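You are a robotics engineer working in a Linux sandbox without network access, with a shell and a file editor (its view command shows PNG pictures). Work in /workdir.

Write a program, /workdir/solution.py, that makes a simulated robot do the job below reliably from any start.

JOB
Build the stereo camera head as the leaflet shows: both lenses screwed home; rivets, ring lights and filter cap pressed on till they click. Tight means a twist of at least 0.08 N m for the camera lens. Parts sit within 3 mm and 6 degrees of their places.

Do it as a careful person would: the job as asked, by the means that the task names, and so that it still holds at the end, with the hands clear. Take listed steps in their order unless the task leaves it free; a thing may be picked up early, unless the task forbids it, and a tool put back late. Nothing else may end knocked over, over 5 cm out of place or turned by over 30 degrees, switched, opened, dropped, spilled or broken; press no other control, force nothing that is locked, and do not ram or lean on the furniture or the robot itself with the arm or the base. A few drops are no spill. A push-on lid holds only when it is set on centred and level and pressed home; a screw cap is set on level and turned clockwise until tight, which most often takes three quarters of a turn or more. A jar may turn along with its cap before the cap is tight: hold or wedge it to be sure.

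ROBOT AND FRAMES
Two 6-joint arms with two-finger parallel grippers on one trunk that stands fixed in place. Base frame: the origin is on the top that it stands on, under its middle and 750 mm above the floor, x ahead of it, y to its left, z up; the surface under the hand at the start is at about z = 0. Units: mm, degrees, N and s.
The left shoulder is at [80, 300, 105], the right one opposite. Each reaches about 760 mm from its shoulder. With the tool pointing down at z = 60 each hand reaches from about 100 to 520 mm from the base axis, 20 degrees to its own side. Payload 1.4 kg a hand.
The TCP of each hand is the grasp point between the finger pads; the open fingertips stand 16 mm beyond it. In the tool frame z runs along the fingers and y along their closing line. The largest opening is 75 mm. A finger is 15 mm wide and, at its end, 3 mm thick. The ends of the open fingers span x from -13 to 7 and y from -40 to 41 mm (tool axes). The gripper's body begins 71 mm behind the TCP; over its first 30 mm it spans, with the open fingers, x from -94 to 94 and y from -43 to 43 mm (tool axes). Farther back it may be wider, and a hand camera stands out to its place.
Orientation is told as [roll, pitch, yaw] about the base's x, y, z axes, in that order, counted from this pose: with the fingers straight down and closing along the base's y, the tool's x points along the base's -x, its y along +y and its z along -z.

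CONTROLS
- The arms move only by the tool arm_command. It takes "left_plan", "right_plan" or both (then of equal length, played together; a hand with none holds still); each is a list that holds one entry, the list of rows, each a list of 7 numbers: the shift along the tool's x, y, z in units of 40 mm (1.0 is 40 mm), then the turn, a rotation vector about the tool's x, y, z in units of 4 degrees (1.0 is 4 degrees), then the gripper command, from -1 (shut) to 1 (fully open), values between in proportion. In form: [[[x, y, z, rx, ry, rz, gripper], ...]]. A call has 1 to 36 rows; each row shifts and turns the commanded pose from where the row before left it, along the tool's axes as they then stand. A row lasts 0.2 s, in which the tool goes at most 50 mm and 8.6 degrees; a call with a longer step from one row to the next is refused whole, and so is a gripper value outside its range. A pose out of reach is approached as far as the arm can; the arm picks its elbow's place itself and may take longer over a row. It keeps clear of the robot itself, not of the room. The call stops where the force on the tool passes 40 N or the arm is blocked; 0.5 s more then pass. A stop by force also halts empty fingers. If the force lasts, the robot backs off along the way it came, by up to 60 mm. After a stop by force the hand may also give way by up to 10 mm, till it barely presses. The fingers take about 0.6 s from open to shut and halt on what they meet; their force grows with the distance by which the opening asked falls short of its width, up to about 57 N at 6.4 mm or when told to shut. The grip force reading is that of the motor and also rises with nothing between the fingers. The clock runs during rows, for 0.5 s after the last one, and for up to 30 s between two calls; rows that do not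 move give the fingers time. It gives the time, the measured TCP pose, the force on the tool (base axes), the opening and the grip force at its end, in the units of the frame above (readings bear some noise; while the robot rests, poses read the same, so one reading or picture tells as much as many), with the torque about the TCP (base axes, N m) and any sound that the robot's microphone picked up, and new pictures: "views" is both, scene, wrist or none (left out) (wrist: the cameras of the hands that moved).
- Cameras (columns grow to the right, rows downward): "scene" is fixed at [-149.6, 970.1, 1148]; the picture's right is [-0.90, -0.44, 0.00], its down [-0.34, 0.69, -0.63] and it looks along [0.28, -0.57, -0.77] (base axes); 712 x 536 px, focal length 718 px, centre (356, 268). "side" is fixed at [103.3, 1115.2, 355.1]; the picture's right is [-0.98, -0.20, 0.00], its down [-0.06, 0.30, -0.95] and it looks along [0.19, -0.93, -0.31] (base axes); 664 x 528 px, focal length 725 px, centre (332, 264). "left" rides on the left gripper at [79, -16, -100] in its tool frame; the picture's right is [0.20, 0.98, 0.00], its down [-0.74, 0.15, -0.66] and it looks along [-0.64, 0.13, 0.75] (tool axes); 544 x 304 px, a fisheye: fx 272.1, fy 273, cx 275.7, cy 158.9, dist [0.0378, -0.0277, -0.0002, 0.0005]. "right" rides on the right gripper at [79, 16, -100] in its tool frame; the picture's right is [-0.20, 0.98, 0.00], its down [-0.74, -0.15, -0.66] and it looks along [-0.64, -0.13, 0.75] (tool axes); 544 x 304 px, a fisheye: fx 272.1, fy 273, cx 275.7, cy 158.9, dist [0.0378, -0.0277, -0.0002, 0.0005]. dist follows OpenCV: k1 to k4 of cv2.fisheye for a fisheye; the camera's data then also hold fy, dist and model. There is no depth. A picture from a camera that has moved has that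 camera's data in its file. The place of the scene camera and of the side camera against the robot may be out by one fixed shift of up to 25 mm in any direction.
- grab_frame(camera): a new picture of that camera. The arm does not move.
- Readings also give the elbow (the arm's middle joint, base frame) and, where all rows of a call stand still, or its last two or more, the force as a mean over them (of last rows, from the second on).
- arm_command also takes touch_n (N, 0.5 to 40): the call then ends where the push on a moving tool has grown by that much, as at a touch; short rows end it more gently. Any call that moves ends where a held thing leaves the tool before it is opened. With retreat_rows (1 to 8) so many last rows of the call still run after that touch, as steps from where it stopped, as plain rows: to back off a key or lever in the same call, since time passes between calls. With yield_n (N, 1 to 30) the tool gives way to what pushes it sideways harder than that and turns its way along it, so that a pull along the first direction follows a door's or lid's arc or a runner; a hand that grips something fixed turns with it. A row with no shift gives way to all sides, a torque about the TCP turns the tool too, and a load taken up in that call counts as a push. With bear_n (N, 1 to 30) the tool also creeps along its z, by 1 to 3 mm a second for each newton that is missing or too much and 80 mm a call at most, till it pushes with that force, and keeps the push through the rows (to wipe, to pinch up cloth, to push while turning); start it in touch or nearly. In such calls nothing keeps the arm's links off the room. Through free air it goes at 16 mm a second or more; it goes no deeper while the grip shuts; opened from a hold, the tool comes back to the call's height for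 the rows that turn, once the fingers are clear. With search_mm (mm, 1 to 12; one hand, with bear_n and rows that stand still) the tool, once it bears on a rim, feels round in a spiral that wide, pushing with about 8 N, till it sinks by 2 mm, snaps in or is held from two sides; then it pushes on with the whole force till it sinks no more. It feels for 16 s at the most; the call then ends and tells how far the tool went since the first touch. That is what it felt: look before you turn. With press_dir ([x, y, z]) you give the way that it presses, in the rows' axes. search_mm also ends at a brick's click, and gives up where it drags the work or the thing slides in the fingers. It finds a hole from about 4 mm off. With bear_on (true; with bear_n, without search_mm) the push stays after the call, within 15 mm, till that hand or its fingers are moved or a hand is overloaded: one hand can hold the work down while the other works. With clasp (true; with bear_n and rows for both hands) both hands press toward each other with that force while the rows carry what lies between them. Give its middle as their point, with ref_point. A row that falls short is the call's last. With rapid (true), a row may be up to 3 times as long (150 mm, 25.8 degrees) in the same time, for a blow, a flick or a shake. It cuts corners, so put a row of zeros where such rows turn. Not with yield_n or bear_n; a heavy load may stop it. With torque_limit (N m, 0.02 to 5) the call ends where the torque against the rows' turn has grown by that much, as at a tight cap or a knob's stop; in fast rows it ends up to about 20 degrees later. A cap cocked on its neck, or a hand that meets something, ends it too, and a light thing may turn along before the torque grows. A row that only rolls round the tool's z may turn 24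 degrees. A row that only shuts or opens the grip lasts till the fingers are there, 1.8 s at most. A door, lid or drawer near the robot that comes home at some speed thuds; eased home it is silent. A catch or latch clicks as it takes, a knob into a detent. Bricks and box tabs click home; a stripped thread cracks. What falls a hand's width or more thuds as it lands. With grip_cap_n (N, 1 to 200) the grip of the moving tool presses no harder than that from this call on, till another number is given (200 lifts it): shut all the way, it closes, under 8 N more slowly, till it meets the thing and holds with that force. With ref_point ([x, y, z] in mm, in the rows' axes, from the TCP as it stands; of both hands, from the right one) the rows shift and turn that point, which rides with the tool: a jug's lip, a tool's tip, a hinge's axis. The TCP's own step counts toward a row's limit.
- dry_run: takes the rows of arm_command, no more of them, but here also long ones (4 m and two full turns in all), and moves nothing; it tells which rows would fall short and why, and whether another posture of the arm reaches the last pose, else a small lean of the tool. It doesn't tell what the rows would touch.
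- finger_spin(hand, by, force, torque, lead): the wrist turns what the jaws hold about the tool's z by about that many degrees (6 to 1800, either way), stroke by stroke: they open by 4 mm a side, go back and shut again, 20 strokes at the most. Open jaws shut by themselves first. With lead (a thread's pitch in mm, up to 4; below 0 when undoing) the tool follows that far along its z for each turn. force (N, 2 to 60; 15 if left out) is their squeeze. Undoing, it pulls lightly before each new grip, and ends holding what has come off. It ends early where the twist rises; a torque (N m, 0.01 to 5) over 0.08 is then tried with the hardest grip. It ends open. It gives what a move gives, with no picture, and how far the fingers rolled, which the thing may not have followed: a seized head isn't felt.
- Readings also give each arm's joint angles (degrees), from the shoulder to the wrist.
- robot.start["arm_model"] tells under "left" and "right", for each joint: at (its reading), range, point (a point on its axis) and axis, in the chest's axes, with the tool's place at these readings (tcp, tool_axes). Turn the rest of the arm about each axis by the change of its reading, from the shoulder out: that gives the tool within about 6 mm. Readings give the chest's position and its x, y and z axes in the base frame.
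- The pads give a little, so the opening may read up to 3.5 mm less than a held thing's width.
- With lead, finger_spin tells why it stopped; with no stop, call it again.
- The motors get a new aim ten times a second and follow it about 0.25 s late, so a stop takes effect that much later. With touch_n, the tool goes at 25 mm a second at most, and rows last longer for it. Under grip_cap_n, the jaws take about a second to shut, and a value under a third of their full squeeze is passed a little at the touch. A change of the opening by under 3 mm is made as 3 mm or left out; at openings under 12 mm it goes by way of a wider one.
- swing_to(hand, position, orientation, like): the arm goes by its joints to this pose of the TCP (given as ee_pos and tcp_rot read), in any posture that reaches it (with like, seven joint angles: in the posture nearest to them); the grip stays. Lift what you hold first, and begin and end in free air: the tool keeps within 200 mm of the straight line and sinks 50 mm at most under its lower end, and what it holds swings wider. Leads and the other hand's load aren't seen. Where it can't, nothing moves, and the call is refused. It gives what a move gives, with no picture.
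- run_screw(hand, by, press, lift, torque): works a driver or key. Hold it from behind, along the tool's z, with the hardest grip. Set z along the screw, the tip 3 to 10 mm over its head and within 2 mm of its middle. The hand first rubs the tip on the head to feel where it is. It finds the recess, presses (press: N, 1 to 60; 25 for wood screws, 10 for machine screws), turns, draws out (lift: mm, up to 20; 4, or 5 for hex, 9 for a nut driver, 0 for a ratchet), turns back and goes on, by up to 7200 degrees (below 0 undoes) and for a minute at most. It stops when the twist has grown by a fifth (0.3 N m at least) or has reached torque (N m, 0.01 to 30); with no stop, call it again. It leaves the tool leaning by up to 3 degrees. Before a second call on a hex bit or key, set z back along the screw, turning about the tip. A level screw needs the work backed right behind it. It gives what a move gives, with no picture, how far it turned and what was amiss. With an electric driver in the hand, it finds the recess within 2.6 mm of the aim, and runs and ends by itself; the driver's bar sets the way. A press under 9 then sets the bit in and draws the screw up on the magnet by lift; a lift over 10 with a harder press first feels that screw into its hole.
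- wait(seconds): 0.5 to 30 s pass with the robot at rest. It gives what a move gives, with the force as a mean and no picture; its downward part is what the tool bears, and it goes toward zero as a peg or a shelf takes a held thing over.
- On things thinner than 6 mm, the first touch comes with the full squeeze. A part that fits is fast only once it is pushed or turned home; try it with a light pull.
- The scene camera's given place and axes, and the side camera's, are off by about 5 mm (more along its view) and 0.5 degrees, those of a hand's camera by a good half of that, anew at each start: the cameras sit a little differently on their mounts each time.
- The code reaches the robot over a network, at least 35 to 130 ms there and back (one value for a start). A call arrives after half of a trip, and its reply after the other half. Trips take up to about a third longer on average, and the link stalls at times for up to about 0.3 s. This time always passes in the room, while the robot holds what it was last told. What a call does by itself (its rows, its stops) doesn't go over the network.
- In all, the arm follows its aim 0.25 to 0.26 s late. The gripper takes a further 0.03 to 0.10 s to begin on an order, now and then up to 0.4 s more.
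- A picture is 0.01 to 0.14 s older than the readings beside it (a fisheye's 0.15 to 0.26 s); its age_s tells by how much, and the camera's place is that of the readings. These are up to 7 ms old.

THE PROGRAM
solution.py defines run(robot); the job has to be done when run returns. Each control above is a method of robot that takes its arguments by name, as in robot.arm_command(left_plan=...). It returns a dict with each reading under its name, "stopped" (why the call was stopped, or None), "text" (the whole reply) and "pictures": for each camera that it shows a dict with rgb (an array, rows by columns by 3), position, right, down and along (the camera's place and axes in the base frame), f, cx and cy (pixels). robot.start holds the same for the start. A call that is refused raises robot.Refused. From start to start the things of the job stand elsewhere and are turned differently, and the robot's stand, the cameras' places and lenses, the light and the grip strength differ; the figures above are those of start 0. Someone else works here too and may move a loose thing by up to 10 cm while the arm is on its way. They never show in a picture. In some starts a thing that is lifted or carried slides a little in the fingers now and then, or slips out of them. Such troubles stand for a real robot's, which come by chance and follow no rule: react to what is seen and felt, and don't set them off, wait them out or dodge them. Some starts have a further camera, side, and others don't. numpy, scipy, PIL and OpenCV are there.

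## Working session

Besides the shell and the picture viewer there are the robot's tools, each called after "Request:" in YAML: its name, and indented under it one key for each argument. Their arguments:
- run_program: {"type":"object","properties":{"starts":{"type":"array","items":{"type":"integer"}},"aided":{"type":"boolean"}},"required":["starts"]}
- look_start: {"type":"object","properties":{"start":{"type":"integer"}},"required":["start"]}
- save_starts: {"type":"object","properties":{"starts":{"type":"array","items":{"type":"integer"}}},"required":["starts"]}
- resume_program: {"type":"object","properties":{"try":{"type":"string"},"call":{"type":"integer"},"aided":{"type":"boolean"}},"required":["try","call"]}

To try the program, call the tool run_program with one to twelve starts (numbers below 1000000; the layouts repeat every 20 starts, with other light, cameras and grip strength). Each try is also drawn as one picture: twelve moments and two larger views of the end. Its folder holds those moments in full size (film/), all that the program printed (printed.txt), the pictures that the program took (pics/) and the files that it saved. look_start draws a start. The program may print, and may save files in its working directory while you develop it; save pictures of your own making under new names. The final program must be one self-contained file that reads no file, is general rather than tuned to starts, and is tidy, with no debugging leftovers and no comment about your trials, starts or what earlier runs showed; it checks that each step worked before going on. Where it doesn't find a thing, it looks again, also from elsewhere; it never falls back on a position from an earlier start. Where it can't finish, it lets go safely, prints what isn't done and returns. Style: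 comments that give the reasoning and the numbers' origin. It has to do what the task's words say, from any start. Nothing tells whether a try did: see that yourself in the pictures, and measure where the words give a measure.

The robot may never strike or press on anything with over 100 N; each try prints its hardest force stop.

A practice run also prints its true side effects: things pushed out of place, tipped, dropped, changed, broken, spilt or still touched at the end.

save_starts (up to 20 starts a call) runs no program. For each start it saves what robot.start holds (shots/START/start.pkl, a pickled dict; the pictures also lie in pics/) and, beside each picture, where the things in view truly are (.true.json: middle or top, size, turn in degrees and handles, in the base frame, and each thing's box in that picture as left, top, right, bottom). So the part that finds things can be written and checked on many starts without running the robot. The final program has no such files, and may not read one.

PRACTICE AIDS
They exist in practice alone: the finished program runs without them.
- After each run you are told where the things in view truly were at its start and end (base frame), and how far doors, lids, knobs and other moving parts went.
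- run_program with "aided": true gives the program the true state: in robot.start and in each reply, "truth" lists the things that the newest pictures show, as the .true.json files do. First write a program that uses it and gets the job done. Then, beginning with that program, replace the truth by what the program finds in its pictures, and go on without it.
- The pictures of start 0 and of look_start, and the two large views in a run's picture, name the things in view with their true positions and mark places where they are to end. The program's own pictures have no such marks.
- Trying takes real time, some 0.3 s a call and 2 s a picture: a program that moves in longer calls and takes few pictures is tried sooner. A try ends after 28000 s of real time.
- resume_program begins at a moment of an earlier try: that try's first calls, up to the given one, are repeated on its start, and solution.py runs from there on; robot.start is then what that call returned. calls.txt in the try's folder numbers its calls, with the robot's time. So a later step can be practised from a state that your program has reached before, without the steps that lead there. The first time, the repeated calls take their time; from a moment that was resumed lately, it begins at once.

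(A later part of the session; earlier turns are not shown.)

```bash
cd /workdir; cat src/c_view.py src/d_parts.py
```

```text
# ---------------------------------------------------------------------------------------------
# Pictures, and the fit of a body's edges to them.
# ---------------------------------------------------------------------------------------------

GRAIN = 1.6             # a step of fewer grey levels per pixel than this may be the picture's grain
WAYS = 8                # directions of edges that the search tells apart
BLURS = (6, 3, 1.5)     # pixels by which an edge may be missed in the search's three rounds
# Colours are told against the white table's, which takes out light and colour cast: the
# logarithms of lightness, red over green and blue over green, and how far each strays.
COLOURS = {
    "slate": ((-1.0, -0.14, 0.16), (0.7, 0.11, 0.12)),
    "green": ((-1.15, -0.7, -0.35), (0.8, 0.42, 0.3)),
    "black": ((-2.35, -0.03, 0.05), (1.05, 0.16, 0.22)),
    "brass": ((-1.2, 0.2, -0.9), (0.9, 0.22, 0.58)),
    "pale": ((-0.1, -0.045, 0.05), (0.5, 0.045, 0.045)),
    "grey": ((-0.7, -0.05, 0.07), (0.7, 0.12, 0.15)),
    "glass": ((-1.45, -0.3, 0.5), (0.8, 0.25, 0.24)),
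    "orange": ((-0.8, 0.6, -0.7), (0.8, 0.3, 0.5)),
    "purple": ((-1.2, 0.4, 0.95), (0.8, 0.35, 0.5)),
}


def step_size(slope):
    """Size of a change of colour. Hue counts double: shade and gloss hardly alter it."""
    grey = slope.mean(-1, keepdims=True)
    return np.sqrt(grey[..., 0] ** 2 + 4 * ((slope - grey) ** 2).mean(-1))


class View:
    """One picture. camera is the camera's pose (x right, y down, z along) in the working frame."""

    def __init__(self, picture, camera=None):
        self.rgb = picture["rgb"].astype(np.float32)
        self.height, self.width = self.rgb.shape[:2]
        self.f = np.array([picture["f"], picture.get("fy", picture["f"])])
        self.c = np.array([picture["cx"], picture["cy"]])
        self.dist = picture.get("dist")
        if camera is None:
            axes = np.c_[picture["right"], picture["down"], picture["along"]]
            camera = frame(picture["position"], Rotation.from_matrix(axes).as_matrix())
        self.camera = camera
        self.blind = np.pad(np.zeros((self.height - 8, self.width - 8), bool), 4, constant_values=True)
        self.maps, self.colours = None, {}
        some = self.rgb[20:250:4, 30:-30:4].reshape(-1, 3)
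        low, high = np.percentile(some.mean(1), [75, 95])   # the table, without gloss or shade
        self.white = some[(some.mean(1) >= low) & (some.mean(1) <= high)].mean(0)

    def pixels(self, p):
        """Where points given in the camera's frame show."""
        if self.dist is None:
            return p[..., :2] / np.maximum(p[..., 2:], 1e-3) * self.f + self.c
        r = np.hypot(p[..., 0], p[..., 1]) + 1e-9
        a = np.minimum(np.arctan2(r, p[..., 2]), 1.45)
        k, s = self.dist, a * a
        bent = a * (1 + s * (k[0] + s * (k[1] + s * (k[2] + s * k[3]))))
        return p[..., :2] * (bent / r)[..., None] * self.f + self.c

    def project(self, points):
        return self.pixels(apply(inv(self.camera), points))

    def rays(self, uv):
        """Unit rays in the camera's frame."""
        m = (np.asarray(uv, float) - self.c) / self.f
        if self.dist is None:
            d = np.concatenate([m, np.ones(m.shape[:-1] + (1,))], -1)
            return d / np.linalg.norm(d, axis=-1, keepdims=True)
        bent = np.linalg.norm(m, axis=-1, keepdims=True) + 1e-9
        k, a = self.dist, bent
        for _ in range(6):
            s = a * a
            a = bent / (1 + s * (k[0] + s * (k[1] + s * (k[2] + s * k[3]))))
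        return np.concatenate([m / bent * np.sin(a), np.cos(a)], -1)

    def on_plane(self, uv, z):
        d = self.rays(uv) @ self.camera[:3, :3].T
        return self.camera[:3, 3] + d * (z - self.camera[2, 3]) / np.minimum(d[..., 2:], -1e-3)

    def at(self, uv):
        """Rows and columns of the nearest pixels."""
        at = (uv + 0.5).astype(int)
        return at[..., 1].clip(0, self.height - 1), at[..., 0].clip(0, self.width - 1)

    def sample(self, uv):
        rows = uv.reshape(-1, uv.shape[-2], 2).astype(np.float32)
        return cv2.remap(self.rgb, rows, None, cv2.INTER_LINEAR, borderMode=cv2.BORDER_REPLICATE).reshape(*uv.shape[:-1], 3)

    def shows(self, points, others=()):
        """Which points lie in the picture and behind none of the other bodies (each with its pose)."""
        shown = ~self.blind[self.at(self.project(points))]
        for body, T in others:
            shown[shown] = ~hidden(body.prisms, apply(inv(T), self.camera[:3, 3]), apply(inv(T), points[shown]))
        return shown

    def outline(self, body, T, others=()):
        """The pieces of a body at pose T that this picture shows: points, tangents and weights."""
        points, tangents, weights = body.seen_from(apply(inv(T), self.camera[:3, 3]))
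        keep = self.shows(apply(T, points[:, ::SUB - 1].reshape(-1, 3)), others).reshape(-1, 2).all(1)
        return points[keep], tangents[keep], weights[keep]

    def mask(self, hulls, to_camera):
        """Go blind to where these hulls show."""
        cover = np.zeros(self.blind.shape, np.uint8)
        for hull in hulls:
            # Straight edges bend in a fisheye, so the points between the corners are drawn too.
            share = np.linspace(0, 1, 7)
            chain = [np.concatenate([a + s * (b - a) for a, b in hull.rails]).reshape(-1, 3) for s in share]
            for near, far in zip(chain, chain[1:]):
                uv = self.pixels(apply(to_camera, np.r_[near, far]))
                cv2.fillConvexPoly(cover, cv2.convexHull(uv.round().astype(np.int32)), 1)
        self.blind |= cover > 0

    def colour(self, names):
        """How well each pixel matches any of these colours, 0 to 1."""
        if not self.colours:
            r, g, b = np.log((cv2.GaussianBlur(self.rgb, (0, 0), 1.2) + 6) / (self.white + 6)).transpose(2, 0, 1)
            tone = np.stack([(r + g + b) / 3, r - g, b - g], -1)
            for name, (middle, stray) in COLOURS.items():
                self.colours[name] = (1 / (1 + (((tone - middle) / stray) ** 2).sum(-1) ** 3)).astype(np.float32)
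        return np.max([self.colours[name] for name in names], axis=0)

    def traces(self, T, points, tangents):
        """Pixels and unit normals of edge points of a body at pose T."""
        to_camera = inv(self.camera) @ T
        uv = self.pixels(apply(to_camera, points))
        along = self.pixels(apply(to_camera, points + 0.1 * tangents)) - uv
        along /= np.linalg.norm(along, axis=-1, keepdims=True) + 1e-9
        return uv, along[..., ::-1] * [-1, 1]

    def steps(self, uv, normals, reach):
        """How sharply the colour changes across each piece, at offsets of half a pixel out to reach."""
        offsets = np.arange(-reach - 1.5, reach + 1.6, 0.5)
        profile = self.sample(uv[:, :, None] + normals[:, :, None] * offsets[:, None]).mean(1)
        slope = (profile[:, 4:] + profile[:, 3:-1] - profile[:, 1:-3] - profile[:, :-4]) / 3
        return offsets[2:-2], step_size(slope)

    def edge_maps(self):
        """For each blur and direction: how clearly an edge runs that way near each pixel, 0 to 1."""
        if self.maps is None:
            smooth = cv2.GaussianBlur(self.rgb, (0, 0), 0.9)
            dx, dy = (cv2.Sobel(smooth, cv2.CV_32F, k, 1 - k, scale=1 / 8) for k in (1, 0))
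            xx, yy = step_size(dx) ** 2, step_size(dy) ** 2
            xy = (step_size(dx + dy) ** 2 - xx - yy) / 2
            size = np.sqrt(xx + yy)
            clear = np.maximum(size - 1.0, 0) / (size + 3.0)
            sharp = []
            for a in np.arange(WAYS) * np.pi / WAYS:
                c, s = math.cos(a), math.sin(a)
                sharp.append(clear * ((c * c * xx + 2 * c * s * xy + s * s * yy) / (xx + yy + 1e-6)) ** 3)
            self.maps = []
            for blur in BLURS:
                reach = np.ones((2 * int(blur / 2) + 1,) * 2, np.uint8)
                self.maps.append(np.array([cv2.GaussianBlur(cv2.dilate(m, reach), (0, 0), blur / 3) for m in sharp]))
        return self.maps


def nearest_steps(view, uv, normals, reach):
    """For each piece the offset in pixels of the likeliest edge, and its strength (0 for none)."""
    offsets, step = view.steps(uv, normals, reach)
    middle = step[:, 1:-1]
    peak = (middle >= step[:, :-2]) & (middle > step[:, 2:]) & (middle > GRAIN)
    merit = np.where(peak, np.sqrt(middle) * np.exp(-0.5 * (offsets[1:-1] / (0.7 * reach)) ** 2), 0)
    k, rows = merit.argmax(1) + 1, np.arange(len(uv))
    a, b, c = step[rows, k - 1], step[rows, k], step[rows, k + 1]
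    offset = offsets[k] + 0.25 * (a - c) / np.minimum(a - 2 * b + c, -1e-6)
    found = merit.max(1) > 0
    return np.where(found, offset, 0), np.where(found, b, 0)


class Fit:
    """A body's pose as a picture shows it. share: how much of the edges looked for was found.
    information and pull are the picture's own evidence: the curvature and slope of its cost."""

    def __init__(self, pose, share=0.0, count=0, information=np.zeros((6, 6)), pull=np.zeros(6)):
        self.pose, self.share, self.count, self.information, self.pull = pose, share, count, information, pull


def spread(shift, rise, tilt, yaw):
    """Covariance of a twist from its standard deviations in mm and degrees."""
    return np.diag(np.square([shift, shift, rise, tilt, tilt, yaw], dtype=float))


def pixel_slopes(view, T, points):
    """How the pixels of a body's points go with a twist of the body."""
    uv = view.project(apply(T, points))
    return np.stack([(view.project(apply(moved(T, 0.01 * e), points)) - uv) / 0.01 for e in np.eye(6)], -1)


def refine(view, body, T, doubt, others=(), reaches=(3, 2, 2, 1.5), prior=None):
    """Draw a body's edges onto the picture's. doubt: covariance of its pose round prior."""
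    prior = T if prior is None else prior
    stiffness = np.linalg.inv(doubt)
    for turn_no, reach in enumerate(reaches):
        if turn_no % 2 == 0:
            points, tangents, weights = view.outline(body, T, others)
            if len(points) < 6:
                return Fit(T)
            shifts = pixel_slopes(view, T, points.mean(1))
        uv, normals = view.traces(T, points, tangents)
        slopes = np.einsum("nk,nkj->nj", normals.mean(1), shifts)
        offset, strength = nearest_steps(view, uv, normals, reach)
        # A clear edge is placed to 0.5 px, counting what its neighbours share; a faint one worse.
        trust = weights * strength ** 2 / (strength ** 2 + 4.0 ** 2) / 0.5 ** 2
        pull, twist = gap(T, prior), np.zeros(6)
        for width in (1.0, 0.6, 0.4, 0.4):
            w = trust / (1 + ((offset - slopes @ twist) / (width * reach)) ** 2) ** 2
            information = slopes.T @ (slopes * w[:, None])
            twist = np.linalg.solve(information + stiffness, slopes.T @ (w * offset) + stiffness @ pull)
        T = moved(T, twist)
    agree = strength / (strength + 1.0) * np.exp(-0.5 * ((offset - slopes @ twist) / 0.7) ** 2)
    return Fit(T, float(agree @ weights / weights.sum()), len(points), information, stiffness @ gap(prior, T))


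def search(view, body, T, doubt, others=(), tries=3):
    """Find a body that may lie many pixels from T: try poses at random within the doubt, breed the
    best against ever sharper edge maps, and refine the few that differ."""
    points, tangents, weights = view.outline(body, T, others)
    if len(points) < 8:
        return Fit(T)
    random = np.random.default_rng(0)
    some = random.permutation(np.flatnonzero(weights >= 0.5 * weights.max()))[:160]
    uv, normals = (a[:, 1] for a in view.traces(T, points[some], tangents[some]))
    shifts = pixel_slopes(view, T, points[some, 1])
    slopes = np.einsum("nk,nkj->nj", normals, shifts)
    metric, stiffness = slopes.T @ slopes / len(some), np.linalg.inv(doubt)
    way = np.round(np.arctan2(normals[:, 1], normals[:, 0]) * WAYS / np.pi).astype(int) % WAYS
    twists = random.multivariate_normal(np.zeros(6), 1.3 * doubt, 3000)
    for level, (blur, keep) in enumerate(zip(BLURS, (40, 24, 24))):
        rows, columns = view.at(uv + np.tensordot(twists, shifts, (1, 2)))
        merit = view.edge_maps()[level][way, rows, columns]
        merit = merit.mean(1) - 0.002 * ((twists @ stiffness) * twists).sum(1)
        best = []
        for twist in twists[np.argsort(-merit)[:600]]:
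            # Near copies of a better pose would crowd out the other candidates.
            if len(best) < keep and all((twist - b) @ metric @ (twist - b) > (0.7 * blur) ** 2 for b in best):
                best.append(twist)
        step = np.linalg.inv(stiffness + metric / (0.45 * blur) ** 2)
        twists = (np.array(best)[:, None] + random.multivariate_normal(np.zeros(6), step, 60)).reshape(-1, 6)
    fits = [refine(view, body, moved(T, twist), doubt, others, prior=T) for twist in best[:tries]]
    return max(fits, key=lambda f: f.share * min(1, f.count / (0.6 * len(points)))
               - 0.002 * gap(T, f.pose) @ stiffness @ gap(T, f.pose))


def tint(view, kind, poses, others=(), gloss=()):
    """Three measures, 0 to 1, for a thing at each pose: how well the colours on it suit, how well
    its own colour sets it off from the ground, and the share of its top that the picture shows."""
    def colours(points, names):
        at = np.einsum("pij,nj->pni", poses[:, :3, :3], points) + poses[:, None, :3, 3]
        shown = view.shows(at.reshape(-1, 3), others).reshape(at.shape[:2])
        return view.colour(names)[view.at(view.project(at))], shown

    def mean(values, shown, guess):
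        return ((values * shown).sum(1) + guess) / (shown.sum(1) + 1)

    on, shown = colours(kind.spots, [*kind.colours, *gloss])
    # Its side hides the ground on one side of it or the air beside its top on the other.
    low, low_shown = colours(np.c_[kind.margin, np.zeros(len(kind.margin))], kind.colours[:1])
    high, high_shown = colours(np.c_[kind.margin, np.full(len(kind.margin), kind.height)], kind.colours[:1])
    key = np.minimum(mean(*colours(kind.spots, kind.colours[:1]), 0) / 0.3, 1)
    return mean(on, shown, 0.3), key * (1 - mean(np.minimum(low, high), low_shown & high_shown, 0.5)), shown.mean(1)


def scan(view, kind, centre, radius, z):
    """Poses of an upright thing at this height within radius of the centre whose colours suit, best first."""
    steps = np.arange(-radius, radius + 1, kind.size / 8)
    places = np.array([(centre[0] + x, centre[1] + y, z) for x in steps for y in steps if math.hypot(x, y) <= radius])
    # Only places that are near enough to be made out, and have the thing's colour nearby, are tried.
    near = cv2.dilate(view.colour(kind.colours[:1]) * ~view.blind, np.ones((kind.size // 2 + 1,) * 2, np.uint8))
    tops = places + kind.spots[:, 2].mean() * UP
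    uv = view.project(tops)
    likely = (near[view.at(uv)] > 0.5) & (np.abs(uv - view.c) < view.c + kind.size / 4).all(1)
    places = places[likely & (np.linalg.norm(tops - view.camera[:3, 3], axis=1) < 260 + 1.5 * kind.size)]
    if not len(places):
        return []
    merits, poses = [], []
    for yaw in range(0, kind.period or 1, 15):
        batch = np.tile(flat(yaw=yaw), (len(places), 1, 1))
        batch[:, :3, 3] = places
        suit, apart, shown = tint(view, kind, batch)
        merits.append(suit * apart * np.minimum(shown / 0.5, 1))
        poses.append(batch)
    merits, poses = np.concatenate(merits), np.concatenate(poses)
    best = []
    while merits.max() > 0.4 and len(best) < 6:
        best.append(poses[merits.argmax()])
        merits = merits * (np.linalg.norm(poses[:, :2, 3] - best[-1][:2, 3], axis=1) > min(0.8 * kind.size, 60))
    return best


# ---------------------------------------------------------------------------------------------
# The kit, measured in close pictures. Each part's origin is the middle of its underside.
# ---------------------------------------------------------------------------------------------

CORNERS = [(a * 90.6, b * 32.5) for a in (1, -1) for b in (1, -1)]     # of the rivets
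LENS_X = 50.0           # either lens's axis; the pins stand 16.5 mm to both sides of it
FLOOR_Z, SOCKET_Z, STANDOFF_Z, PIN_Z, WALL_Z = 18.3, 25.9, 25.8, 39.9, 42.0
BOARD_T, MOUNT_H, PLATE_T, PROJECTOR_H, LENS_H, SHANK, THREAD = 2.4, 26.0, 3.5, 42.0, 32.0, 16.0, 7.0


class Grasp:
    """The tool's pose in a part's frame, the width that the fingers close on, and a cost for second choices."""

    def __init__(self, point, heading, width, cost=0.0):
        self.pose, self.width, self.cost = tool_down(point, heading), width, cost


class Kind:
    """A sort of thing. colours: the first is its own, the others may show on it too.
    period: the turn after which it looks the same (0: round). rest: the height at which it is laid out.
    socket: how much of it then stands in a socket of the tray."""

    def __init__(self, name, prisms, colours, size, period, rest, grips, socket=0.0):
        self.name, self.body, self.colours, self.size = name, Body(prisms), colours.split(), size
        self.socket, self.stowed = socket, Body([prism for prism in prisms if prism.top > socket])
        self.period, self.rest = period, rest
        self.grasps = [Grasp(point, heading + a, *more) for point, heading, *more in grips
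                       for a in range(0, 360, 180 if period else 20)]
        self.height = max(prism.top for prism in prisms)
        rims = np.concatenate([p[:, 1] for prism in prisms for p, _ in prism.outline.rim(0)])[:, :2]
        self.half = np.abs(rims).max(0)
        # Spots lie on its top faces; the margin runs round it and through its large holes.
        grid = np.stack(np.meshgrid(*[np.linspace(-0.85, 0.85, 7)] * 2), -1).reshape(-1, 2) * self.half
        tops = np.max([prism.top * prism.holds(np.c_[grid, np.full(len(grid), prism.top - 0.01)]) for prism in prisms], 0)
        self.spots = np.c_[grid, tops][tops > 0]
        a = np.arange(16) * np.pi / 8
        around = np.c_[np.cos(a), np.sin(a)]
        around /= np.abs(around).max(1, keepdims=True) if period else 1
        self.margin = np.array([*(around * (self.half + 4 + 0.06 * size))]
                               + [hole.c for hole in prisms[0].holes for _ in range(3) if hole.r > 10])


def pin_holes():
    return [Circle(5.2, x, 0) for x in (16.5, -16.5)]


HOUSING = Kind(
    "housing",
    [Prism(Rectangle(200, 86), 0, FLOOR_Z), Prism(Rectangle(200, 86), FLOOR_Z, WALL_Z, [Rectangle(194.6, 80.6)]),
     Prism(Rectangle(27, 27), FLOOR_Z, SOCKET_Z, [Rectangle(21.5, 21.5)])]
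    + [Prism(Rectangle(15, 15, np.sign(x) * 89.8, np.sign(y) * 32.8), FLOOR_Z, WALL_Z - 0.05, [Circle(6.5, x, y)])
       for x, y in CORNERS]
    + [Prism(Circle(diameter, side * LENS_X + x, 0), foot, top) for side in (1, -1) for x in (16.5, -16.5)
       for diameter, foot, top in ((8.55, FLOOR_Z, STANDOFF_Z), (3.0, STANDOFF_Z, PIN_Z))],
    "slate black brass green", size=120, period=180, rest=0, grips=[((0, y, 41), 0, 2.7) for y in (41.6, -41.6)])
# Boards and mounts are best held by their ends: a pin that meets one then can't swing it in the fingers.
BOARD = Kind(
    "sensor board",
    [Prism(Rectangle(44, 36), 0, BOARD_T, pin_holes()), Prism(Rectangle(10, 8), BOARD_T, BOARD_T + 0.15)],
    "green", size=44, period=180, rest=16, grips=[((0, 0, 12), 90, 44), ((0, 0, 12), 0, 36, 120)])
MOUNT = Kind(
    "lens mount",
    [Prism(Rectangle(42, 30), 0, 11.7, pin_holes() + [Circle(16.4)]), Prism(Circle(27), 11.7, MOUNT_H, [Circle(16.4)])],
    "black", size=42, period=180, rest=4, grips=[((0, 0, 18.5), 90, 42), ((0, 0, 18.5), 0, 30, 120)])
PROJECTOR = Kind(
    "dot projector",
    [Prism(Rectangle(20, 20), 0, 21.3), Prism(Circle(13.7), 21.3, 40), Prism(Circle(8.8), 40, PROJECTOR_H)],
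    "brass black orange", size=28, period=90, rest=4, grips=[((0, 0, 26.5), a, 20) for a in (0, 90)])
PLATE = Kind(
    "face plate",
    [Prism(Rectangle(200, 86), 0, PLATE_T, [Circle(28.4, LENS_X, 0), Circle(28.4, -LENS_X, 0), Circle(15.3)]
           + [Circle(7.15, x, y) for x, y in CORNERS])]
    + [Prism(Rectangle(44, 5.6, 0, y), PLATE_T, 19.1) for y in (40.1, -40.1)],
    "pale", size=120, period=180, rest=18, grips=[((0, y, 22), 0, 5.6) for y in (40.1, -40.1)])
# A rivet's socket is as wide as its head, so the fingertips stay 4 mm over it.
RIVET = Kind(
    "rivet", [Prism(Circle(14.8), SHANK, 29), Prism(Circle(6), 0.3, SHANK)],
    "orange", size=16, period=0, rest=6, grips=[((0, 0, 36), 0, 14.8)], socket=SHANK)
LENS = Kind(
    "lens", [Prism(Circle(26.3), THREAD, 27.3), Prism(Circle(23.5), 27.3, LENS_H - 0.2),
             Prism(Circle(18.4), LENS_H - 0.2, LENS_H), Prism(Circle(16), 0, THREAD)],
    "glass grey black", size=26, period=0, rest=6, grips=[((0, 0, 28), 0, 26.3)], socket=THREAD)
CAP = Kind(
    "filter cap", [Prism(Circle(22.5), 0, 14.7)],
    "purple", size=24, period=0, rest=4, grips=[((0, 0, 19), 0, 22.5)])
RING = Kind(
    "ring light", [Prism(Circle(48), 0, 11.8, [Circle(28.5)])],
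    "pale", size=48, period=0, rest=4, grips=[((0, 0, 18.5), 0, 48)])
```

```bash
cd /workdir; cat src/e_belief.py src/f_arm.py
```

```text
# ---------------------------------------------------------------------------------------------
# What is believed of the room: one Kalman filter holds the poses of the things and the errors
# of the arms' readings. Every fit of a thing in a hand camera's picture corrects both.
# ---------------------------------------------------------------------------------------------

class Thing:
    """A part. local is its pose in the room, or in the frame of the tool or housing that holds it."""

    def __init__(self, kind):
        self.kind, self.body, self.local, self.holder, self.slot = kind, kind.stowed, np.eye(4), None, None
        self.known = False      # whether it is taken to be at that pose
        self.last_seen = None   # where, before it went missing
        self.home = None        # where to put it back
        self.arm = None         # the arm that has handled it
        self.failed = []        # grasps that didn't work

    @property
    def pose(self):
        return self.holder.pose @ self.local if self.holder else self.local

    def correct(self, twist):
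        self.local = moved(self.local, twist)


def lever(offset):
    """Turns a twist about one point into the twist about another that lies at this offset."""
    x, y, z = np.radians(offset)
    A = np.eye(6)
    A[:3, 3:] = [[0, z, -y], [-z, 0, x], [y, -x, 0]]
    return A


def both(R):
    """Turns the axes of a twist."""
    return np.kron(np.eye(2), R)


class Belief:
    def __init__(self):
        self.members, self.covariance = [], np.zeros((0, 0))

    def reset(self, member, doubt):
        """Know this much of an arm or a thing, and nothing of its ties to the others."""
        if member.slot is None:
            member.slot = slice(len(self.covariance), len(self.covariance) + len(doubt))
            self.members.append(member)
            self.covariance = np.pad(self.covariance, (0, len(doubt)))
        self.covariance[member.slot], self.covariance[:, member.slot] = 0, 0
        self.loosen(member, doubt)

    def loosen(self, member, doubt):
        self.covariance[member.slot, member.slot] += doubt

    def fade(self, member, keep, doubt):
        """Keep only a share of what is known; the rest falls back to the given doubt."""
        self.covariance[member.slot] *= keep[:, None]
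        self.covariance[:, member.slot] *= keep
        self.loosen(member, doubt * (1 - keep ** 2))

    def link(self, arm, thing):
        """How the thing's pose, as the arm's camera sees it, hangs on the filter's state."""
        H = np.zeros((6, len(self.covariance)))
        H[:, thing.slot] = both(thing.holder.pose[:3, :3]) if thing.holder else np.eye(6)
        if isinstance(thing.holder, Thing):
            H[:, thing.holder.slot] = lever(thing.pose[:3, 3] - thing.holder.pose[:3, 3])
        if thing.holder is not arm:
            H[:, arm.slot] = -lever(thing.pose[:3, 3] - arm.pose[:3, 3]) @ arm.error_slopes()
        return H

    def doubt(self, arm, thing):
        H = self.link(arm, thing)
        return H @ self.covariance @ H.T + spread(0.1, 0.1, 0.05, 0.05)

    def learn(self, arm, thing, fit):
        # However many edges agree, blur and the model's own faults leave 0.1 mm, and a quarter
        # of a pixel in the apparent size, which tells the distance and the tilt.
        sight = fit.pose[:3, 3] - arm.camera[:3, 3]
        slant = 0.1 + 10 / thing.kind.size
        floor = spread(0.1, 0.1, slant, slant)
        floor[:3, :3] += np.outer(sight, sight) * (0.25 * norm(sight) / (272 * thing.kind.size)) ** 2
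        H, P = self.link(arm, thing), self.covariance
        gain = P @ H.T @ np.linalg.inv(np.eye(6) + fit.information @ (H @ P @ H.T + floor))
        change = gain @ (fit.information @ gap(thing.pose, fit.pose) + fit.pull)
        P = P - gain @ fit.information @ H @ P
        self.covariance = (P + P.T) / 2
        for member in self.members:
            member.correct(change[member.slot])


# ---------------------------------------------------------------------------------------------
# The arms. Paths are planned in joint angles, so that each joint's friction can be allowed for.
# ---------------------------------------------------------------------------------------------

JOINTS = [0, 1, 3, 4, 5, 6]     # the third of the seven readings stands for no joint
STICK = np.array([0.3, 0.55, 0.55, 0.55, 0.42, 0.45])   # degrees by which a moving joint trails its aim
# Errors of the readings: six joint zeros (degrees), the tool's length, and a rest of play and
# bending (a twist) that is new in every posture.
ERRORS = np.diag(np.square([1.2, 1.5, 1.5, 3.5, 2.5, 1.5, 4.0, 0.8, 0.8, 0.8, 0.25, 0.25, 0.25]))
STIFFNESS = np.array([80.0, 80, 80, 10, 10, 10])       # N m per radian, from pushes on the table
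CLEAR = 108.0           # height of the TCP on its way: a held part then passes over the tallest thing
RACK_ROW = 256          # below this row a hand camera sees only its own gripper
WIDEST = 75.0


class Setback(Exception):
    """A step did not work out."""


class Chain:
    """An arm's kinematics as its readings have it."""

    def __init__(self, start, side):
        model, chest = start["arm_model"][side], np.array(start["chest position"])
        self.at, self.range = np.array(model["at"])[JOINTS], np.array(model["range"])[JOINTS]
        self.points = np.array(model["point"])[JOINTS] + chest
        self.axes = np.array(model["axis"], float)[JOINTS]
        self.axes /= np.linalg.norm(self.axes, axis=1, keepdims=True)
        axes = Rotation.from_matrix(np.array(model["tool_axes"]).T).as_matrix()
        self.tool = frame(np.array(model["tcp"]) + chest, axes)

    def forward(self, q):
        """The tool's pose, and its twist for a degree of each joint."""
        T, axes, points = np.eye(4), [], []
        for axis, point, angle in zip(self.axes, self.points, q - self.at):
            axes.append(T[:3, :3] @ axis)
            points.append(apply(T, point))
            R = turn(axis * angle)
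            T = T @ frame(point - R @ point, R)
        T = T @ self.tool
        return T, np.vstack([np.radians(np.cross(axes, T[:3, 3] - np.array(points))).T, np.transpose(axes)])

    def solve(self, T, q):
        """The joint angles near q that give this pose, or None."""
        q = np.array(q, float)
        for _ in range(40):
            now, slopes = self.forward(q)
            miss = gap(now, T)
            if np.abs(miss).max() < 2e-3:
                return np.r_[q[:5], wrap(q[5])]
            step = np.linalg.solve(slopes.T @ slopes + 1e-4 * np.eye(6), slopes.T @ miss)
            q += step * min(1, 20 / np.abs(step).max())
        return None

    def room(self, q):
        """Degrees to the nearest joint stop."""
        return -90.0 if q is None else min((q - self.range[:, 0]).min(), (self.range[:, 1] - q).min())


class Arm:
    """q is what the joints read, aim the pose last commanded; pose is where the tool truly is."""

    def __init__(self, robot, side, belief):
        self.robot, self.side, self.belief, self.slot = robot, side, belief, None
        self.chain = Chain(robot.start, side)
        self.base = self.chain.points[0, :2]
        self.errors, self.q = np.zeros(13), self.chain.at
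        belief.reset(self, ERRORS)
        self.take(robot.start)
        self.aim, self.aim_known, self.last_look = self.reading, False, self.reading
        self.stick, self.sag, self.way = STICK.copy(), np.zeros(6), np.zeros(6)
        self.opening, self.held, self.grasp, self.parked = WIDEST, None, None, False
        self.force, self.sounds = np.zeros(3), ''
        picture = robot.start["pictures"][side]
        self.mount, self.cast = inv(self.reading) @ View(picture).camera, np.ones(3)

    # -- where the tool is

    def take(self, reply):
        turned = Rotation.from_euler("xyz", reply[self.side + "_tcp_rot"], degrees=True).as_matrix()
        self.reply, self.reading = reply, frame(reply[self.side + "_ee_pos"], turned @ FINGERS_DOWN)
        self.q = self.chain.solve(self.reading, np.array(reply[self.side + "_joint angles"])[JOINTS])
        self.width = reply[self.side + "_grip_width"]
        self.pose = self.place(self.q)

    def place(self, q):
        return moved(self.chain.forward(q + self.errors[:6])[0] @ frame((0, 0, self.errors[6])), self.errors[7:])

    def joints(self, T, near=None):
        """What the joints must read for the tool to be truly at T; None if nothing will do."""
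        if near is None:
            q = np.array([0.0, 10, 100, 70, 90, 0])
            ahead = self.chain.forward(q)[1][5]     # which way the first and last joints turn the tool
            q[0], q[5] = self.bearing(T) * ahead[0], self.twist(T) * ahead[5]
        else:
            q = near + self.errors[:6]
        q = self.chain.solve(moved(T, -self.errors[7:]) @ frame((0, 0, -self.errors[6])), q)
        return None if q is None else q - self.errors[:6]

    def bearing(self, T):
        return math.degrees(math.atan2(T[1, 3] - self.base[1], T[0, 3] - self.base[0]))

    def twist(self, T):
        """About how far the last joint is turned with the tool at T."""
        return wrap(yaw_of(T) - self.bearing(T))

    def room(self, T):
        return self.chain.room(self.joints(T))

    def error_slopes(self):
        return np.c_[self.chain.forward(self.q + self.errors[:6])[1], np.r_[self.pose[:3, 2], 0, 0, 0], np.eye(6)]

    def correct(self, change):
        self.errors = self.errors + change
        self.pose = self.place(self.q)

    @property
    def camera(self):
        return self.pose @ self.mount

    def look(self, fingers=False):
        """A new picture. The farther the arm has come, the less its last play and bending hold."""
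        way = gap(self.last_look, self.reading)
        keep = np.r_[np.ones(7), np.full(6, 0.85 * math.exp(-(norm(way[:3]) + 2 * norm(way[3:])) / 150))]
        self.belief.fade(self, keep, ERRORS)
        self.correct(self.errors * (keep - 1))
        self.last_look = self.reading
        view = View(self.robot.grab_frame(camera=self.side)["pictures"][self.side], self.camera)
        view.blind[RACK_ROW:] = True
        if not fingers:
            view.mask(Fingers(self.width, 0.8).hulls, inv(self.mount))
            view.white = self.cast * view.white.mean()
        return view

    def find_mount(self):
        """The camera sits some mm off its told place; the open fingers in its picture tell how."""
        view = self.look(fingers=True)
        fit = search(view, Fingers(self.width), self.pose, spread(2.5, 2.5, 0.3, 0.3))
        self.cast = view.white / view.white.mean()      # it stays, and this picture is mostly table
        log('mount', fit.share, gap(self.mount, inv(fit.pose) @ self.camera))  # DEV
        if fit.share > 0.55:
            self.mount = inv(fit.pose) @ self.camera
        return fit.share > 0.55

    # -- moving

    def command(self, rows, **options):
        """Send rows of shift and turn (mm, degrees), each with the opening (mm)."""
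        plan = [[*(row[:3] / 40).tolist(), *(row[3:6] / 4).tolist(), float(row[6] / 37.5 - 1)] for row in np.array(rows)]
        self.take(self.robot.arm_command(**{self.side + "_plan": [plan]}, **options))
        self.parked = False
        self.sounds += self.reply["text"]
        if self.reply["stopped"] or "bear_n" in options:
            self.forget_aim()
        return self.reply

    def forget_aim(self):
        self.aim, self.aim_known, self.way, self.force = self.reading, False, np.zeros(6), np.zeros(3)

    def still(self, count):
        return [np.r_[np.zeros(6), self.opening]] * count

    def give(self, q, force):
        """Degrees by which the soft joints' aims must lead for the held part to exert this force."""
        T, slopes = self.chain.forward(q)
        point = T[:3, :3] @ self.held.local[:3, 3] if self.held else np.zeros(3)
        return np.degrees(np.degrees(lever(point) @ slopes)[:3].T @ force / 1000 / STIFFNESS)

    def play(self, path, free=True, rest=2, force=None, **options):
        """Run through joint angles, a row each, leading every joint by what it will trail.
        In free air the miss at the end teaches how much that is. Meanwhile the force on the
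        surroundings (N) goes over to the one given, and stays."""
        rows, last = [], self.q
        forces = np.linspace(self.force, self.force if force is None else force, len(path) + 1)[1:]
        for q, self.force in zip(path, forces):
            self.way = np.clip(self.way + (q - last) / 0.25, -1, 1)
            aim = self.chain.forward(q + self.sag + self.way * self.stick + self.give(q, self.force))[0]
            step = gap(self.aim, aim)
            count = math.ceil(max(norm(step[:3]) / 48, norm(step[3:]) / 8.4, 1))    # the limits of a row
            start = self.aim
            for k in range(1, count + 1):
                aim = moved(start, step * k / count)
                change = inv(self.aim) @ aim
                rows.append(np.r_[change[:3, 3], turn_of(change[:3, :3]), self.opening])
                self.aim = aim
            last = q
        rows += self.still(rest)
        for first in range(0, len(rows), 36):
            if self.command(rows[first:first + 36], **options)["stopped"]:
                if free:
                    raise Setback(f"the {self.side} arm was stopped: {self.reply['stopped']}")
                return
        if free and np.abs(last - self.q).max() > 4:
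            self.forget_aim()
            raise Setback(f"the {self.side} arm fell short")
        if free:
            miss = np.clip(last - self.q, -1, 1) * (np.abs(self.way) == 1)
            self.sag = np.clip(self.sag + 0.35 * miss, -1, 1)
            self.stick = np.clip(self.stick + 0.2 * miss * self.way, 0.1, 1.3)

    def line(self, T, speed=120.0, start=None):
        """Joint angles to T that start and end softly, and take a held part straight (speed in mm/s)."""
        q = self.q if start is None else start
        ride = self.held.local if self.held else np.eye(4)
        origin = self.place(q) @ ride
        way, path = gap(origin, T @ ride), []
        count = math.ceil(max(norm(way[:3]) / speed, norm(way[3:]) / 25, 0.2) / 0.2)
        for k in range(1, count + 1):
            q = self.joints(moved(origin, way * (1 - math.cos(math.pi * k / count)) / 2) @ inv(ride), q)
            if self.chain.room(q) < 0:
                raise Setback(f"the {self.side} arm can't reach {T[:3, 3].round()}")
            path.append(q)
        return path

    def sweep(self, q, start, bend=0.0):
        """Joint angles from start to q, all joints together, off the straight way by bend in the middle."""
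        way = gap(self.place(start), self.place(q))
        count = math.ceil(max(norm(way[:3]) / 28, np.abs(q - start).max() / 6, norm(way[3:]) / 5, 1))
        shares = (1 - np.cos(np.pi * np.arange(1, count + 1) / count)) / 2
        return [start + (q - start) * s + bend * 4 * s * (1 - s) for s in shares]

    def leaning(self, T):
        """T, or where the wrist's stop forbids it, T with the fingers swung outward."""
        outward = turn((0, 0, self.bearing(T))) @ [0, -1.0, 0]
        for lean in range(0, 41, 4):
            leant = moved(T, np.r_[0, 0, 0, lean * outward])
            if self.room(leant) > 2:
                return leant
        raise Setback(f"the {self.side} arm can't reach {T[:3, 3].round()}")

    def move(self, T, speed=120.0, **options):
        self.play(self.line(T, speed), **options)

    def push(self, force, rows=4):
        """Stay in place, and go over to exerting this force."""
        self.play([self.q] * rows, free=False, force=force)

    def rise(self):
        """Go straight up until nothing is in the way, and make sure of the commanded pose."""
        path = self.line(self.leaning(raised(self.pose, CLEAR - self.pose[2, 3]))) if self.pose[2, 3] < CLEAR - 3 else []
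        if self.aim_known:
            return path
        self.play(path, free=False, rest=1)
        self.swing(self.q)
        return []

    def travel(self, T):
        """Go to T over everything: up, across, and down. Long swings keep in, away from the leaflet."""
        over = self.leaning(raised(T, max(CLEAR - T[2, 3], 0)))
        path = self.rise()
        start, end = path[-1] if path else self.q, self.joints(over)
        if abs(end[0] - start[0]) > 35:
            middle = self.place((start + end) / 2)
            out = middle[:2, 3] - self.base
            middle = tool_down((*(self.base + out * min(1, 250 / norm(out))), CLEAR + 8), yaw_of(middle))
            path += self.sweep(end, start, self.joints(middle, (start + end) / 2) - (start + end) / 2)
        else:
            path += self.sweep(end, start)
        self.play(path + self.line(self.leaning(T), start=path[-1]))

    def park(self):
        if not self.parked:
            outward = np.sign(self.base[1])
            self.travel(tool_down((*(self.base + [190, 130 * outward]), 130), 35 * outward))
            self.parked = True

    def swing(self, q):
        """The rows are steps from a commanded pose that no reading tells; this sets it outright."""
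        aim = self.chain.forward(q)[0]
        angles = Rotation.from_matrix(aim[:3, :3] @ FINGERS_DOWN).as_euler("xyz", degrees=True)
        try:
            self.take(self.robot.swing_to(hand=self.side, position=aim[:3, 3].tolist(), orientation=angles.tolist()))
        except self.robot.Refused:
            return
        self.aim, self.aim_known, self.way = aim, True, np.zeros(6)

    def run_up(self, q, point):
        """Joint angles about 9 mm over q, with every joint well outside its sticking band."""
        T = self.place(q)
        slopes = (lever(apply(T, point) - T[:3, 3]) @ self.chain.forward(q)[1])[:3]
        random = np.random.default_rng(0)
        steps = random.uniform(1.1, 2.2, (3000, 6)) * random.choice([-1, 1], (3000, 6))
        steps[:, 1] = np.abs(steps[:, 1]) * np.sign(slopes[2, 1])   # the shoulder comes down last
        cost = np.linalg.norm((steps @ slopes.T - 9 * UP) * [1, 1, 0.5], axis=1)
        inside = ((q + steps > self.chain.range[:, 0] + 1) & (q + steps < self.chain.range[:, 1] - 1)).all(1)
        return steps[np.argmin(cost + 10 * ~inside)]

    def settle(self, T, point, within, tries=6):
        """Bring a point of the tool to its place for the pose T. Sticking joints move in jerks of
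        a mm or more, but after a soft run-up they land within about 0.35 mm: so try and try again."""
        q = self.joints(T, self.q)
        if self.chain.room(q) < 0:
            raise Setback(f"the {self.side} arm can't reach {T[:3, 3].round()}")
        back = self.run_up(q, point)
        for _ in range(tries):
            self.play(self.line(self.place(q + back)) + [q + back * (1 - k / 6) ** 2 for k in range(7)])
            miss = apply(self.pose, point) - apply(T, point)
            if norm(miss[:2]) < within and abs(miss[2]) < 1.0:
                break

    def grip(self, opening, **options):
        self.opening = float(np.clip(opening, 0, WIDEST))
        self.command(self.still(3), **options)
```

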